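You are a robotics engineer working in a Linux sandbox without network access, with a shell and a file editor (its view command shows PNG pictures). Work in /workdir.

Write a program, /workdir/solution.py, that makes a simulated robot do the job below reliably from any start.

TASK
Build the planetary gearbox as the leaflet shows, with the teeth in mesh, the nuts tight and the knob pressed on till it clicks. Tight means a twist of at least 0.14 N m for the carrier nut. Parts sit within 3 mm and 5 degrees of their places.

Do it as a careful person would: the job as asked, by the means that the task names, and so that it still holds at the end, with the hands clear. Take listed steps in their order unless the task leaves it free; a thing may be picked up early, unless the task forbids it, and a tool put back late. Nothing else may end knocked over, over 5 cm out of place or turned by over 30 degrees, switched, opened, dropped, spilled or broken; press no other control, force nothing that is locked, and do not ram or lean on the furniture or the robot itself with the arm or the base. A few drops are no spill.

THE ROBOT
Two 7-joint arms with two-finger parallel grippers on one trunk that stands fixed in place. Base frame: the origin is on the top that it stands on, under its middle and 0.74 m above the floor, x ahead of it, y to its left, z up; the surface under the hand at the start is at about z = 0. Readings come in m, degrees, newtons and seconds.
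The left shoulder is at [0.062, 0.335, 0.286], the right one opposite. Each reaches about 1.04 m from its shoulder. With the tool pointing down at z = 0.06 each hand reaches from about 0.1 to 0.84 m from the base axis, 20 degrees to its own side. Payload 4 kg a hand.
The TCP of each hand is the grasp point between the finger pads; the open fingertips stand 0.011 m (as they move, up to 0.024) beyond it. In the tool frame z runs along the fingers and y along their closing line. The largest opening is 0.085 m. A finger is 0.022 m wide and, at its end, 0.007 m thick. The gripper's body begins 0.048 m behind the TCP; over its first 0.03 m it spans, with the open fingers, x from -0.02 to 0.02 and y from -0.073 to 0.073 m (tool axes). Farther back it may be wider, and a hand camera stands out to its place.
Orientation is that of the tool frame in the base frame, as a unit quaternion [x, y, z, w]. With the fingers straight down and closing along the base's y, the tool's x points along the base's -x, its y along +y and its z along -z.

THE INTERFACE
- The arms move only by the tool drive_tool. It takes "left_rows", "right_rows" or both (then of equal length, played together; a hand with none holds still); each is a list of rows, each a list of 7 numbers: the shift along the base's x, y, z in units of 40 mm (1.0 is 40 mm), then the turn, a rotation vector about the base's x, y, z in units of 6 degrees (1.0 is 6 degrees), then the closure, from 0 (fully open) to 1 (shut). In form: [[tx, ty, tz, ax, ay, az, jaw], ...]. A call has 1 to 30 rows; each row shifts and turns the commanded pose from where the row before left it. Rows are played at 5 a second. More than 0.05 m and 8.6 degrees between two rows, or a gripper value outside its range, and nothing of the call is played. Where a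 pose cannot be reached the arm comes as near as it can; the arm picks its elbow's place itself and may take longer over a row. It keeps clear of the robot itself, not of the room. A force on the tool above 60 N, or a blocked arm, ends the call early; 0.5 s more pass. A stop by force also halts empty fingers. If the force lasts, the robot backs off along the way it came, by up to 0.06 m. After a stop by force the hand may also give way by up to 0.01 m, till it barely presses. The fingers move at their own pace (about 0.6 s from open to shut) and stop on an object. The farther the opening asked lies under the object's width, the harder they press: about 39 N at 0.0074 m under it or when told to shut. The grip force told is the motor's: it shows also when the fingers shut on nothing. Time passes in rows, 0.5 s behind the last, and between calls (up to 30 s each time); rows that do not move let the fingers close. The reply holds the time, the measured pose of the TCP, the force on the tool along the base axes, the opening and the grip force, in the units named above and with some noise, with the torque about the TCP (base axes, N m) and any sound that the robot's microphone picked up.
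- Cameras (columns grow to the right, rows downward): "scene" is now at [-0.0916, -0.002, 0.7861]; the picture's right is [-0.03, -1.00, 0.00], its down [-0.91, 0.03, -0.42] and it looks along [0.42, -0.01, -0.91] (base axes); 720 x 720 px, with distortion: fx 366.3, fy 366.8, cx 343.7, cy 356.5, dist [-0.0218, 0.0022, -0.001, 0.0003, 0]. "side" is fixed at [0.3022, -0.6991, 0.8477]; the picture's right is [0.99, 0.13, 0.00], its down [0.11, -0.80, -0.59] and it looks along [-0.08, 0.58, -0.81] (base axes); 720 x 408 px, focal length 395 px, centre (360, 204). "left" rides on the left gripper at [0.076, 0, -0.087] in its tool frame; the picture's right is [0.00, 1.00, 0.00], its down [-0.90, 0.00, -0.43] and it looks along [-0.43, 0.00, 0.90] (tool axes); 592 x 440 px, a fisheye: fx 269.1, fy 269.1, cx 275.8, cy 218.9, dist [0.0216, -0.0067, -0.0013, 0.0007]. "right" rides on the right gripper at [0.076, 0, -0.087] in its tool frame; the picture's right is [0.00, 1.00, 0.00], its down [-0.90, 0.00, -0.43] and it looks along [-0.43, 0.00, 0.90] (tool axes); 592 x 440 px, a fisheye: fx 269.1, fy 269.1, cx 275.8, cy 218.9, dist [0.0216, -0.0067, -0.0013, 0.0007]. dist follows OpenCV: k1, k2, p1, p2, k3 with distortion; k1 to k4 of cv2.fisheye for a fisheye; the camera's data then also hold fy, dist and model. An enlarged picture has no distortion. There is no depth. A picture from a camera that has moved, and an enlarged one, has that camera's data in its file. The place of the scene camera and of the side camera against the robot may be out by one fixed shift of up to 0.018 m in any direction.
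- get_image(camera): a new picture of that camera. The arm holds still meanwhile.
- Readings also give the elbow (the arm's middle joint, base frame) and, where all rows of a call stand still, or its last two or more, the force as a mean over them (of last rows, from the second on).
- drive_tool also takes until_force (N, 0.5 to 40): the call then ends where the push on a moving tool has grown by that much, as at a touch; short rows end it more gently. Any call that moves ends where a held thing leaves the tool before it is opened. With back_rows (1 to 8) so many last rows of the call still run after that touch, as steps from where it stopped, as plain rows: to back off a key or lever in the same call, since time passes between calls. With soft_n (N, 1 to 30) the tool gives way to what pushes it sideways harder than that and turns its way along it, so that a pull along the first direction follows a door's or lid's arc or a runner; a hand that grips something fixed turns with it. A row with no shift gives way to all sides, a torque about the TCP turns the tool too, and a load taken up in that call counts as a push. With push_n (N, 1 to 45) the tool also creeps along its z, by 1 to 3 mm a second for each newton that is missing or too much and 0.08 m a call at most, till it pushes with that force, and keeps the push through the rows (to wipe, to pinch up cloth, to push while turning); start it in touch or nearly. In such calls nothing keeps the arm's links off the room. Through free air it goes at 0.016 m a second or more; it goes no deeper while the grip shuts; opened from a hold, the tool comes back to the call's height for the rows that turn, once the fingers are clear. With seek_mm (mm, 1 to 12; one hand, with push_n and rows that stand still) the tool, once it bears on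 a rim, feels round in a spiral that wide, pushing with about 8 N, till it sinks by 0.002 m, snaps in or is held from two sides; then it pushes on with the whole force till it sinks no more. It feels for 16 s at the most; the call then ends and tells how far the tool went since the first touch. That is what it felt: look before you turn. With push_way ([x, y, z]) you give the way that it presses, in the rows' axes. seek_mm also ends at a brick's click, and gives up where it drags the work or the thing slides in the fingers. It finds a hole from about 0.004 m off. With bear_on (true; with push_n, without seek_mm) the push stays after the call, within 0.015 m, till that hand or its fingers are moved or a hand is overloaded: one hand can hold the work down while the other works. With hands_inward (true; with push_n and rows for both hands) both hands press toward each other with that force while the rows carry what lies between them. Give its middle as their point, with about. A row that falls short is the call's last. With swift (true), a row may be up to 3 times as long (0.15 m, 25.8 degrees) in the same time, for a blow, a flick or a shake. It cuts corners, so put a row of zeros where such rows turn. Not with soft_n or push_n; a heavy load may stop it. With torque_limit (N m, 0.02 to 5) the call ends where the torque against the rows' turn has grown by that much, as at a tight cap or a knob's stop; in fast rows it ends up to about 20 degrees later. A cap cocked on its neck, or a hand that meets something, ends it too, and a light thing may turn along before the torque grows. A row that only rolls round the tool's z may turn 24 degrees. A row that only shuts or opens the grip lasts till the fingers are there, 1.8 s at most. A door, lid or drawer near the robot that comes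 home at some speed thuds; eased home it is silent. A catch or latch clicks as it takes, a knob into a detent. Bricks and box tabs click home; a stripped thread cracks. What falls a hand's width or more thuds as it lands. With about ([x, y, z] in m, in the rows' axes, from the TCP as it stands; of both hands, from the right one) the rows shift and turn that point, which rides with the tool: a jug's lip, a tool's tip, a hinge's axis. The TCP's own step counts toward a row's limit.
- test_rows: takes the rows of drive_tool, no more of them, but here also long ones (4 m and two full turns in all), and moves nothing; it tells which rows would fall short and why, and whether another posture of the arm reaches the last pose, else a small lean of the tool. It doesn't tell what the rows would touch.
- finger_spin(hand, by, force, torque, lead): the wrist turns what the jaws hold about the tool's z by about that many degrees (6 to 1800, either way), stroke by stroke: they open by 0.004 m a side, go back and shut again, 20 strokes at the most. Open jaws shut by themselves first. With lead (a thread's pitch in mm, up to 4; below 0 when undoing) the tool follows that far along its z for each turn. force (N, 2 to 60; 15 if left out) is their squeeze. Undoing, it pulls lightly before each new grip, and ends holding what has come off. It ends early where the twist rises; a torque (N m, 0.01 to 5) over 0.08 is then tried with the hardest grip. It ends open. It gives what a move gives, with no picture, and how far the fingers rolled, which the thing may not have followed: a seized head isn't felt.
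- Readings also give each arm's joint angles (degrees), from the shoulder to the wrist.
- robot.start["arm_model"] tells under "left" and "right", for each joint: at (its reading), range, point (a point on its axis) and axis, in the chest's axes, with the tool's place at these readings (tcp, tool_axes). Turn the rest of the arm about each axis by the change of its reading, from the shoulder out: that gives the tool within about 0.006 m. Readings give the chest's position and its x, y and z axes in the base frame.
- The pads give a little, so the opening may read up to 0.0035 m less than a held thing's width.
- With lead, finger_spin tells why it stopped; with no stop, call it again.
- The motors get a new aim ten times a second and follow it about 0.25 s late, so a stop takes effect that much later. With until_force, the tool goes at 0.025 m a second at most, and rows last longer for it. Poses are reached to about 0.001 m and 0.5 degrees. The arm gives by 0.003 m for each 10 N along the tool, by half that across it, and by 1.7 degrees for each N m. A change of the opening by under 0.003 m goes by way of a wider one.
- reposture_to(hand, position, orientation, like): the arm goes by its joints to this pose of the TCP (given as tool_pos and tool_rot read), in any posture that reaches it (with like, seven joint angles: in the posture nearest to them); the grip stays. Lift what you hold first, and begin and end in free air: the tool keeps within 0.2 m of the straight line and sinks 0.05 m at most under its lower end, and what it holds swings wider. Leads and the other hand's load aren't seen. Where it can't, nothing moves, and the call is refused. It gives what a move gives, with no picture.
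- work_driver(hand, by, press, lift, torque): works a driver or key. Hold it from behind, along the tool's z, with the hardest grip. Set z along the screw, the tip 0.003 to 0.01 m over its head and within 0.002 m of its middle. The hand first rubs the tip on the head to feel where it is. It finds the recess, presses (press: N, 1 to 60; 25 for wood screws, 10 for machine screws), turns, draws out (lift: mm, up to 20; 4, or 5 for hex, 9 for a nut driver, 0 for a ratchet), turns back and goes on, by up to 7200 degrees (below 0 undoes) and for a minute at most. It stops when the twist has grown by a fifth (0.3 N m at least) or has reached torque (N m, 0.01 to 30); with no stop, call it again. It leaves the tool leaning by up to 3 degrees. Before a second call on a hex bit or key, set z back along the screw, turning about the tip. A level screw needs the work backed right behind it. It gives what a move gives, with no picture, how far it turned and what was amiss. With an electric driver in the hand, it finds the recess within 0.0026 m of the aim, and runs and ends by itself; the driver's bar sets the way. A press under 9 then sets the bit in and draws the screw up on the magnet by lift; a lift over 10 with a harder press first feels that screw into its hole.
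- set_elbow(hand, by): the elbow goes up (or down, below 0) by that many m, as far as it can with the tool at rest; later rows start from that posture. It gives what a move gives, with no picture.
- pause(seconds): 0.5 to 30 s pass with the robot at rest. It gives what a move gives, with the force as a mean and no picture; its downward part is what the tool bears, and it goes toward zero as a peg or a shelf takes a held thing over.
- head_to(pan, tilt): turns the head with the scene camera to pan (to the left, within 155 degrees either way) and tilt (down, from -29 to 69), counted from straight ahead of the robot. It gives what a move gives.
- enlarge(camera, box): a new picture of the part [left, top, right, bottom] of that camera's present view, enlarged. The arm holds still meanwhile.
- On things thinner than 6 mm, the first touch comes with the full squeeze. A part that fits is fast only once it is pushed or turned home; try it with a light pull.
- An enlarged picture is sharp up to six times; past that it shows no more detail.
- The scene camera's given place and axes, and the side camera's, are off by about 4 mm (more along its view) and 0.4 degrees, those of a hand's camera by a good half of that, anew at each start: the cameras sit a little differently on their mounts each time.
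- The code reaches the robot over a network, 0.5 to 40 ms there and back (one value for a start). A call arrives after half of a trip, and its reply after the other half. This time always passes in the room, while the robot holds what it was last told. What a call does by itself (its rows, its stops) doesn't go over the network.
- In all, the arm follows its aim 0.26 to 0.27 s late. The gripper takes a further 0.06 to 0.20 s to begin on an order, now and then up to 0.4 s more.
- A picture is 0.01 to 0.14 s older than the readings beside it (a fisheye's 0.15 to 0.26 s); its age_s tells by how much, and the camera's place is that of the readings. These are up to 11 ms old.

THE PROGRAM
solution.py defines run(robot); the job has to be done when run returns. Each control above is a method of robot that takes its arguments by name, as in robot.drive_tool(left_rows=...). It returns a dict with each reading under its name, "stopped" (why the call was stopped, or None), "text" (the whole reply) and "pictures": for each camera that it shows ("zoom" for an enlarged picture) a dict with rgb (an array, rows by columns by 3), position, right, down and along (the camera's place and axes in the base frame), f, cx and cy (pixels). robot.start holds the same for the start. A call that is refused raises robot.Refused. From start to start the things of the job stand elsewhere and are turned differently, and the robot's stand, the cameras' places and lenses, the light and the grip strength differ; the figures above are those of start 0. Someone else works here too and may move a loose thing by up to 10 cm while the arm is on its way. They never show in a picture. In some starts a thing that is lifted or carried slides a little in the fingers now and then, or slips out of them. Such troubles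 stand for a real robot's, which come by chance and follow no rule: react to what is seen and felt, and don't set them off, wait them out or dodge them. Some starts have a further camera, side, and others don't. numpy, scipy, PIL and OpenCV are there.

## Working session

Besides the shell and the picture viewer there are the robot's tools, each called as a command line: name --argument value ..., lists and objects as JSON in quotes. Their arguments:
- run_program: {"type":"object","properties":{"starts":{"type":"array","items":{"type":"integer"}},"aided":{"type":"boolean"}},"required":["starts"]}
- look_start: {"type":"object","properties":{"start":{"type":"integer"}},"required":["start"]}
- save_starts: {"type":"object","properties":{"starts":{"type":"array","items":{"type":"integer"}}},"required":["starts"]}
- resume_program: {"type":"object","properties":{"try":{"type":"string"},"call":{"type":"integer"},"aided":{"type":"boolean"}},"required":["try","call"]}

Start 0 reads:
t: 0.0
left_tool_pos: [0.5419, 0.0386, 0.3136]
left_tool_rot: [0.0, 1.0, 0.0, 0.0]
left_contact_force: [0.5, 0.2, -0.4]
left_ft_torque: [-0.04, 0.0, -0.02]
left_grip_width: 0.0851
left_finger_force: 0.1
left_joint angles: [23.5, 37.4, -17.0, 53.6, 10.3, 90.2, 142.8]
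left_elbow: [0.2944, 0.2339, 0.6215]
right_tool_pos: [0.4713, -0.3425, 0.2973]
right_tool_rot: [0.0, 1.0, 0.0, 0.001]
right_contact_force: [0.0, -0.3, -0.2]
right_ft_torque: [-0.03, -0.02, -0.02]
right_grip_width: 0.085
right_finger_force: 0.1
right_joint angles: [47.6, 26.8, 75.0, 92.5, -26.2, 80.9, -149.9]
right_elbow: [0.1998, -0.1918, 0.6577]
chest position: [-0.0, 0.0001, 0.2857]
chest axes: [[1.0, 0.0, 0.0], [0.0, 1.0, 0.0], [0.0, 0.0, 1.0]]
head pan, tilt: [-1.7, 65.3]
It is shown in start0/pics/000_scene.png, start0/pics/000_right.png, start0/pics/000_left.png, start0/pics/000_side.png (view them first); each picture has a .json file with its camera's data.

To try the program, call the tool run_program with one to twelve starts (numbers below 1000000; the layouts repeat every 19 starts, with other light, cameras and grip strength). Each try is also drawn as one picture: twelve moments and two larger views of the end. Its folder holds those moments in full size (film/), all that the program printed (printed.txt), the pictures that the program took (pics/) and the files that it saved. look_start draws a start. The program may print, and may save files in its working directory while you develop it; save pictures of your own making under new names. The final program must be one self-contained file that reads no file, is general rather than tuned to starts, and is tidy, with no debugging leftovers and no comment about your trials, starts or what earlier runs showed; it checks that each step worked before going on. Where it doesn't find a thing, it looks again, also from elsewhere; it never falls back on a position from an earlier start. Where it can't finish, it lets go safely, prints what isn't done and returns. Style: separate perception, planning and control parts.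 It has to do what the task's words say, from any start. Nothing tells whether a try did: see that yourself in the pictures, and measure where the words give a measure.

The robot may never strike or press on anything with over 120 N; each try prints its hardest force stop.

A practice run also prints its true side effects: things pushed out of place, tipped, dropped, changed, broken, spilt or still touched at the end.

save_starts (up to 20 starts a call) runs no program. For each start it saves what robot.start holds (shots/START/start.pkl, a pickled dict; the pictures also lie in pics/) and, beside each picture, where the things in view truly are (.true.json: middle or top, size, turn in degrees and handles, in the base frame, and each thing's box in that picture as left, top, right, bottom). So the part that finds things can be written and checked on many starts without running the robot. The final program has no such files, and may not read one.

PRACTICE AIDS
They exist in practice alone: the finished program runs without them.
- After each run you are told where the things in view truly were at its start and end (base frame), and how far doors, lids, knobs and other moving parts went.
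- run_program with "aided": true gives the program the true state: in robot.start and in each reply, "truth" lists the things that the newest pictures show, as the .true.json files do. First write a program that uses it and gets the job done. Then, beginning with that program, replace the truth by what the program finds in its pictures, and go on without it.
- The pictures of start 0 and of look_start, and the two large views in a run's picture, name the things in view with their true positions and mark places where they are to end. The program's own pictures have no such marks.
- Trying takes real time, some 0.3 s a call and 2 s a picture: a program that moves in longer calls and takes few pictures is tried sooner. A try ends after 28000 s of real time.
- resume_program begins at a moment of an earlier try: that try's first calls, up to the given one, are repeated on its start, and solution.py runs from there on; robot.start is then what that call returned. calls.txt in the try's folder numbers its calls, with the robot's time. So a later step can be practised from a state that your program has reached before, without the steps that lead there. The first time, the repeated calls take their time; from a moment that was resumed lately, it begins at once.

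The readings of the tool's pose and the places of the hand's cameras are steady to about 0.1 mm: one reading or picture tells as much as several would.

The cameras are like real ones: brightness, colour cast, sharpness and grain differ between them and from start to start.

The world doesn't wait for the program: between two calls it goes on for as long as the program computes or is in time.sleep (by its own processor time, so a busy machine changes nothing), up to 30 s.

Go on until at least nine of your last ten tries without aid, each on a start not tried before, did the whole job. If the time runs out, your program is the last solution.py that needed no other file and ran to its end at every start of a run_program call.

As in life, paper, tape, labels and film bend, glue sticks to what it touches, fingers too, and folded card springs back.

```bash
cd /workdir; ls -laR . | head -60; nproc; free -g; python3 -c "import cv2, numpy, scipy, PIL; print(cv2.__version__, numpy.__version__, scipy.__version__, PIL.__version__)"; python3 --version
```

```text
.:
total 16
drwxr-xr-x  4 agent agent 4096 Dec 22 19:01 .
drwxr-xr-x 22 root  root  4096 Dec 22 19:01 ..
drwxr-xr-x  2 agent agent 4096 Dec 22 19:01 pics
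drwxr-xr-x  3 agent agent 4096 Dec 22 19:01 start0

./pics:
total 8
drwxr-xr-x 2 agent agent 4096 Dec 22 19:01 .
drwxr-xr-x 4 agent agent 4096 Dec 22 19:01 ..

./start0:
total 12
drwxr-xr-x 3 agent agent 4096 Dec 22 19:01 .
drwxr-xr-x 4 agent agent 4096 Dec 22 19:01 ..
drwxr-xr-x 2 agent agent 4096 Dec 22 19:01 pics

./start0/pics:
total 1616
drwxr-xr-x 2 agent agent   4096 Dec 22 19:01 .
drwxr-xr-x 3 agent agent   4096 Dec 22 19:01 ..
-rw-r--r-- 1 agent agent    273 Jan  1  1970 000_left.json
-rw-r--r-- 1 agent agent 328747 Jan  1  1970 000_left.png
-rw-r--r-- 1 agent agent    274 Jan  1  1970 000_right.json
-rw-r--r-- 1 agent agent 328983 Jan  1  1970 000_right.png
-rw-r--r-- 1 agent agent    278 Jan  1  1970 000_scene.json
-rw-r--r-- 1 agent agent 586372 Jan  1  1970 000_scene.png
-rw-r--r-- 1 agent agent    197 Jan  1  1970 000_side.json
-rw-r--r-- 1 agent agent 375354 Jan  1  1970 000_side.png
2
               total        used        free      shared  buff/cache   available
Mem:               3           0           3           0           0           3
Swap:              0           0           0
4.12.0 2.3.5 1.16.1 12.3.0
Python 3.13.15
```

View /workdir/start0/pics/000_scene.png

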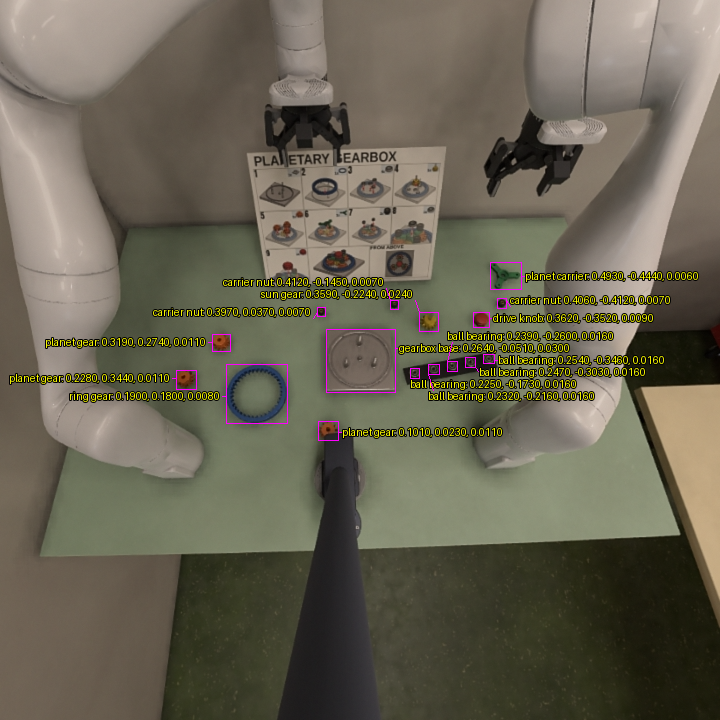

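View /workdir/start0/pics/000_right.png

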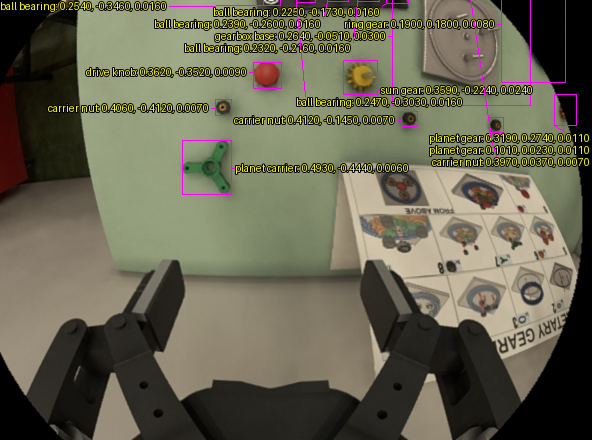

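View /workdir/start0/pics/000_left.png

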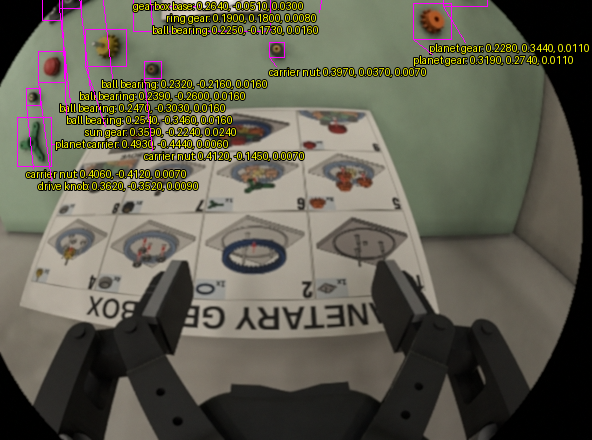

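View /workdir/start0/pics/000_side.png

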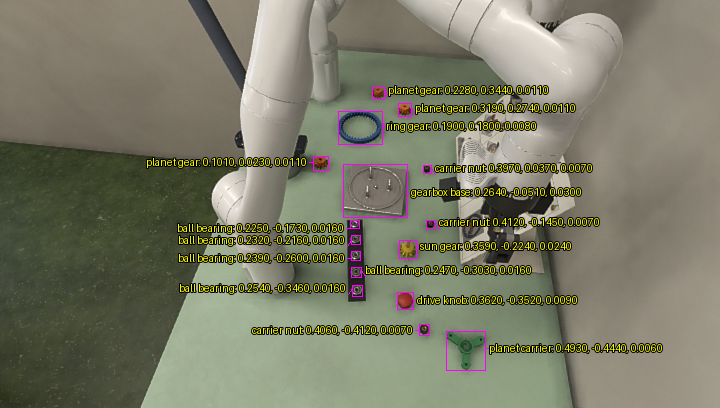

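save_starts --starts '[0,1,2,3,4,5,6,7,8,9,10,11,12,13,14,15,16,17,18]'

```text
shots/0: start.pkl, pics/000_scene.true.json, pics/000_right.true.json, pics/000_left.true.json, pics/000_side.true.json
shots/1: start.pkl, pics/000_scene.true.json, pics/000_right.true.json, pics/000_left.true.json, pics/000_side.true.json
shots/2: start.pkl, pics/000_scene.true.json, pics/000_right.true.json, pics/000_left.true.json, pics/000_side.true.json
shots/3: start.pkl, pics/000_scene.true.json, pics/000_right.true.json, pics/000_left.true.json, pics/000_side.true.json
shots/4: start.pkl, pics/000_scene.true.json, pics/000_right.true.json, pics/000_left.true.json, pics/000_side.true.json
shots/5: start.pkl, pics/000_scene.true.json, pics/000_right.true.json, pics/000_left.true.json, pics/000_side.true.json
shots/6: start.pkl, pics/000_scene.true.json, pics/000_right.true.json, pics/000_left.true.json, pics/000_side.true.json
shots/7: start.pkl, pics/000_scene.true.json, pics/000_right.true.json, pics/000_left.true.json, pics/000_side.true.json
shots/8: start.pkl, pics/000_scene.true.json, pics/000_right.true.json, pics/000_left.true.json, pics/000_side.true.json
shots/9: start.pkl, pics/000_scene.true.json, pics/000_right.true.json, pics/000_left.true.json, pics/000_side.true.json
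shots/10: start.pkl, pics/000_scene.true.json, pics/000_right.true.json, pics/000_left.true.json, pics/000_side.true.json
shots/11: start.pkl, pics/000_scene.true.json, pics/000_right.true.json, pics/000_left.true.json, pics/000_side.true.json
shots/12: start.pkl, pics/000_scene.true.json, pics/000_right.true.json, pics/000_left.true.json, pics/000_side.true.json
shots/13: start.pkl, pics/000_scene.true.json, pics/000_right.true.json, pics/000_left.true.json, pics/000_side.true.json
shots/14: start.pkl, pics/000_scene.true.json, pics/000_right.true.json, pics/000_left.true.json, pics/000_side.true.json
shots/15: start.pkl, pics/000_scene.true.json, pics/000_right.true.json, pics/000_left.true.json, pics/000_side.true.json
shots/16: start.pkl, pics/000_scene.true.json, pics/000_right.true.json, pics/000_left.true.json, pics/000_side.true.json
shots/17: start.pkl, pics/000_scene.true.json, pics/000_right.true.json, pics/000_left.true.json, pics/000_side.true.json
shots/18: start.pkl, pics/000_scene.true.json, pics/000_right.true.json, pics/000_left.true.json, pics/000_side.true.json
```

```bash
cd /workdir; for f in start0/pics/*.json; do echo $f; cat $f; echo; done; ls -R shots | head -40
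```

```text
start0/pics/000_left.json
{"position": [0.4661, 0.0389, 0.4004], "right": [0.0018, 1.0, 0.0002], "down": [0.9027, -0.0017, 0.4302], "along": [0.4302, -0.0006, -0.9027], "f": 269.1, "cx": 275.8, "cy": 218.9, "fy": 269.1, "dist": [0.0216, -0.0067, -0.0013, 0.0007], "model": "fisheye", "age_s": 0.203}
start0/pics/000_right.json
{"position": [0.3949, -0.3418, 0.3836], "right": [0.0011, 1.0, -0.0001], "down": [0.9021, -0.001, 0.4316], "along": [0.4316, -0.0005, -0.9021], "f": 269.1, "cx": 275.8, "cy": 218.9, "fy": 269.1, "dist": [0.0216, -0.0067, -0.0013, 0.0007], "model": "fisheye", "age_s": 0.211}
start0/pics/000_scene.json
{"position": [-0.0916, -0.002, 0.7861], "right": [-0.0299, -0.9996, 0.0], "down": [-0.9078, 0.0272, -0.4185], "along": [0.4183, -0.0125, -0.9082], "f": 366.3, "cx": 343.7, "cy": 356.5, "fy": 366.8, "dist": [-0.0218, 0.0022, -0.001, 0.0003, 0], "model": "radial", "age_s": 0.027}
start0/pics/000_side.json
{"position": [0.3022, -0.6991, 0.8477], "right": [0.9914, 0.1308, 0.0], "down": [0.1057, -0.8011, -0.5892], "along": [-0.0771, 0.5841, -0.808], "f": 395.3, "cx": 360.0, "cy": 204.0, "age_s": 0.024}
shots:
0
1
10
11
12
13
14
15
16
17
18
2
3
4
5
6
7
8
9

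shots/0:
pics
start.pkl

shots/0/pics:
000_left.json
000_left.png
000_left.true.json
000_right.json
000_right.png
000_right.true.json
000_scene.json
000_scene.png
000_scene.true.json
000_side.json
000_side.png
000_side.true.json

shots/1:
```

```bash
cd /workdir; cat shots/0/pics/000_scene.true.json; echo; python3 -c "
import pickle
s=pickle.load(open('shots/0/start.pkl','rb'))
for k,v in s.items():
    if k=='pictures':
        for c,p in v.items(): print(c,{a:(b if a!='rgb' else b.shape) for a,b in p.items()})
    else: print(repr(k),v)
"
```

```text
{"time_s": 0.0, "things": [{"name": "gearbox base", "centre": [0.264, -0.051, 0.03], "size": [0.152, 0.152, 0.06], "yaw": -91.0, "tilt": 0, "foot_top_z": [0.0, 0.06], "box": [326, 329, 395, 392]}, {"name": "ring gear", "centre": [0.19, 0.18, 0.008], "size": [0.132, 0.132, 0.015], "yaw": -95.0, "tilt": 0, "foot_top_z": [0.0, 0.015], "box": [226, 364, 287, 423]}, {"name": "ball bearing", "centre": [0.225, -0.173, 0.016], "size": [0.022, 0.022, 0.007], "yaw": -81.0, "tilt": 0, "foot_top_z": [0.012, 0.019], "box": [410, 368, 419, 378]}, {"name": "ball bearing", "centre": [0.232, -0.216, 0.016], "size": [0.022, 0.022, 0.007], "yaw": -81.0, "tilt": 0, "foot_top_z": [0.012, 0.019], "box": [428, 364, 439, 374]}, {"name": "ball bearing", "centre": [0.239, -0.26, 0.016], "size": [0.022, 0.022, 0.007], "yaw": -81.0, "tilt": 0, "foot_top_z": [0.012, 0.019], "box": [447, 361, 457, 371]}, {"name": "ball bearing", "centre": [0.247, -0.303, 0.016], "size": [0.022, 0.022, 0.007], "yaw": -81.0, "tilt": 0, "foot_top_z": [0.012, 0.019], "box": [465, 357, 475, 367]}, {"name": "ball bearing", "centre": [0.254, -0.346, 0.016], "size": [0.022, 0.022, 0.007], "yaw": -81.0, "tilt": 0, "foot_top_z": [0.012, 0.019], "box": [483, 354, 494, 363]}, {"name":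 "sun gear", "centre": [0.359, -0.224, 0.024], "size": [0.041, 0.041, 0.048], "yaw": -119.0, "tilt": 0, "foot_top_z": [0.0, 0.048], "box": [419, 312, 438, 331]}, {"name": "planet gear", "centre": [0.228, 0.344, 0.011], "size": [0.041, 0.041, 0.022], "yaw": -177.0, "tilt": 0, "foot_top_z": [0.0, 0.022], "box": [176, 370, 196, 389]}, {"name": "planet gear", "centre": [0.319, 0.274, 0.011], "size": [0.041, 0.041, 0.022], "yaw": -137.0, "tilt": 0, "foot_top_z": [0.0, 0.022], "box": [212, 334, 230, 351]}, {"name": "planet gear", "centre": [0.101, 0.023, 0.011], "size": [0.041, 0.041, 0.022], "yaw": 125.0, "tilt": 0, "foot_top_z": [0.0, 0.022], "box": [318, 421, 338, 440]}, {"name": "planet carrier", "centre": [0.493, -0.444, 0.006], "size": [0.079, 0.071, 0.011], "yaw": 179.0, "tilt": 0, "foot_top_z": [0.0, 0.011], "box": [490, 262, 521, 289]}, {"name": "carrier nut", "centre": [0.397, 0.037, 0.007], "size": [0.02, 0.02, 0.014], "yaw": 179.0, "tilt": 0, "foot_top_z": [0.0, 0.014], "box": [317, 307, 325, 316]}, {"name": "carrier nut", "centre": [0.406, -0.412, 0.007], "size": [0.02, 0.02, 0.014], "yaw": -98.0, "tilt": 0, "foot_top_z": [0.0, 0.014], "box": [497, 298, 506, 308]}, {"name": "carrier nut", "centre": [0.412, -0.145, 0.007], "size": [0.02, 0.02, 0.014], "yaw": 40.0, "tilt": 0, "foot_top_z": [0.0, 0.014], "box": [390, 300, 398, 309]}, {"name": "drive knob", "centre": [0.362, -0.352, 0.009], "size": [0.036, 0.036, 0.018], "yaw": -5.0, "tilt": 0, "foot_top_z": [0.0, 0.018], "box": [473, 312, 489, 327]}]}
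'stopped' None
'text' t: 0.0
left_tool_pos: [0.5419, 0.0386, 0.3136]
left_tool_rot: [0.0, 1.0, 0.0, 0.0]
left_contact_force: [0.5, 0.2, -0.4]
left_ft_torque: [-0.04, 0.0, -0.02]
left_grip_width: 0.0851
left_finger_force: 0.1
left_joint angles: [23.5, 37.4, -17.0, 53.6, 10.3, 90.2, 142.8]
left_elbow: [0.2944, 0.2339, 0.6215]
right_tool_pos: [0.4713, -0.3425, 0.2973]
right_tool_rot: [0.0, 1.0, 0.0, 0.001]
right_contact_force: [0.0, -0.3, -0.2]
right_ft_torque: [-0.03, -0.02, -0.02]
right_grip_width: 0.085
right_finger_force: 0.1
right_joint angles: [47.6, 26.8, 75.0, 92.5, -26.2, 80.9, -149.9]
right_elbow: [0.1998, -0.1918, 0.6577]
chest position: [-0.0, 0.0001, 0.2857]
chest axes: [[1.0, 0.0, 0.0], [0.0, 1.0, 0.0], [0.0, 0.0, 1.0]]
head pan, tilt: [-1.7, 65.3]
't' 0.0
'left_tool_pos' [0.5419, 0.0386, 0.3136]
'left_tool_rot' [0.0, 1.0, 0.0, 0.0]
'left_contact_force' [0.5, 0.2, -0.4]
'left_ft_torque' [-0.04, 0.0, -0.02]
'left_grip_width' 0.0851
'left_finger_force' 0.1
'left_joint angles' [23.5, 37.4, -17.0, 53.6, 10.3, 90.2, 142.8]
'left_elbow' [0.2944, 0.2339, 0.6215]
'right_tool_pos' [0.4713, -0.3425, 0.2973]
'right_tool_rot' [0.0, 1.0, 0.0, 0.001]
'right_contact_force' [0.0, -0.3, -0.2]
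'right_ft_torque' [-0.03, -0.02, -0.02]
'right_grip_width' 0.085
'right_finger_force' 0.1
'right_joint angles' [47.6, 26.8, 75.0, 92.5, -26.2, 80.9, -149.9]
'right_elbow' [0.1998, -0.1918, 0.6577]
'chest position' [-0.0, 0.0001, 0.2857]
'chest axes' [[1.0, 0.0, 0.0], [0.0, 1.0, 0.0], [0.0, 0.0, 1.0]]
'head pan, tilt' [-1.7, 65.3]
scene {'position': array([-0.0916, -0.002 ,  0.7861]), 'right': array([-0.0299, -0.9996,  0.    ]), 'down': array([-0.9078,  0.0272, -0.4185]), 'along': array([ 0.4183, -0.0125, -0.9082]), 'f': 366.3, 'cx': 343.7, 'cy': 356.5, 'fy': 366.8, 'dist': array([-0.0218,  0.0022, -0.001 ,  0.0003,  0.    ]), 'model': 'radial', 'age_s': 0.027, 'rgb': (720, 720, 3)}
right {'position': array([ 0.3949, -0.3418,  0.3836]), 'right': array([ 1.1e-03,  1.0e+00, -1.0e-04]), 'down': array([ 0.9021, -0.001 ,  0.4316]), 'along': array([ 4.316e-01, -5.000e-04, -9.021e-01]), 'f': 269.1, 'cx': 275.8, 'cy': 218.9, 'fy': 269.1, 'dist': array([ 0.0216, -0.0067, -0.0013,  0.0007]), 'model': 'fisheye', 'age_s': 0.211, 'rgb': (440, 592, 3)}
left {'position': array([0.4661, 0.0389, 0.4004]), 'right': array([1.8e-03, 1.0e+00, 2.0e-04]), 'down': array([ 0.9027, -0.0017,  0.4302]), 'along': array([ 4.302e-01, -6.000e-04, -9.027e-01]), 'f': 269.1, 'cx': 275.8, 'cy': 218.9, 'fy': 269.1, 'dist': array([ 0.0216, -0.0067, -0.0013,  0.0007]), 'model': 'fisheye', 'age_s': 0.203, 'rgb': (440, 592, 3)}
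side {'position': array([ 0.3022, -0.6991,  0.8477]), 'right': array([0.9914, 0.1308, 0.    ]), 'down': array([ 0.1057, -0.8011, -0.5892]), 'along': array([-0.0771,  0.5841, -0.808 ]), 'f': 395.3, 'cx': 360.0, 'cy': 204.0, 'age_s': 0.024, 'rgb': (408, 720, 3)}
'arm_model' {'left': {'at': [23.51, 37.44, -17.04, 53.6, 10.26, 90.19, 142.85], 'range': [[-175.0, 175.0], [-126.0, 126.0], [-175.0, 175.0], [2.0, 145.0], [-175.0, 175.0], [-117.0, 117.0], [-175.0, 175.0]], 'point': [[0.06, 0.33, -0.1283], [0.0621, 0.3349, 0.0], [0.182, 0.2897, 0.1671], [0.2955, 0.2337, 0.3352], [0.4578, 0.1028, 0.3371], [0.5421, 0.0387, 0.3374], [0.542, 0.0386, 0.1699]], 'axis': [[0.0, 0.0, -1.0], [0.399, 0.917, 0.0], [0.5575, -0.2426, 0.7939], [0.5948, 0.7839, -0.1782], [0.797, -0.604, 0.0033], [0.604, 0.797, 0.0], [0.0001, 0.0, -1.0]], 'slides': [False, False, False, False, False, False, False], 'tcp': [0.542, 0.0386, 0.0279], 'tool_axes': [[-1.0, 0.0001, -0.0001], [0.0001, 1.0, 0.0], [0.0001, 0.0, -1.0]]}, 'right': {'at': [47.61, 26.83, 74.97, 92.5, -26.21, 80.95, -149.95], 'range': [[-175.0, 175.0], [-126.0, 126.0], [-175.0, 175.0], [2.0, 145.0], [-175.0, 175.0], [-117.0, 117.0], [-175.0, 175.0]], 'point': [[0.06, -0.33, -0.1283], [0.064, -0.3336, 0.0], [0.1327, -0.2678, 0.1878], [0.1992, -0.1925, 0.3727], [0.3799, -0.2903, 0.3375], [0.4706, -0.3425, 0.321], [0.4709, -0.3424, 0.1535]], 'axis': [[0.0, 0.0, 1.0], [-0.7386, 0.6742, 0.0], [-0.3042, -0.3333, -0.8924], [0.3894, 0.8114, -0.4359], [-0.8553, 0.4942, 0.1559], [0.5004, 0.8658, 0.0004], [-0.0015, 0.0004, 1.0]], 'slides': [False, False, False, False, False, False, False], 'tcp': [0.4712, -0.3425, 0.0115], 'tool_axes': [[-1.0, -0.0005, -0.0015], [-0.0005, 1.0, -0.0004], [0.0015, -0.0004, -1.0]]}}
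```

```bash
cd /workdir; python3 -c "
import cv2,numpy as np
ims=[cv2.imread(f'shots/{i}/pics/000_scene.png') for i in range(19)]
print([i.shape for i in ims])
for k in range(0,19,6):
    t=ims[k:k+6]
    while len(t)<6: t.append(np.zeros_like(ims[0]))
    t=[i[60:600] for i in t]
    cv2.imwrite(f'pics/scenes_{k}.png',np.vstack([np.hstack(t[0:2]),np.hstack(t[2:4]),np.hstack(t[4:6])]))
"
```

```text
[(720, 720, 3), (720, 720, 3), (720, 720, 3), (720, 720, 3), (720, 720, 3), (720, 720, 3), (720, 720, 3), (720, 720, 3), (720, 720, 3), (720, 720, 3), (720, 720, 3), (720, 720, 3), (720, 720, 3), (720, 720, 3), (720, 720, 3), (720, 720, 3), (720, 720, 3), (720, 720, 3), (720, 720, 3)]
```

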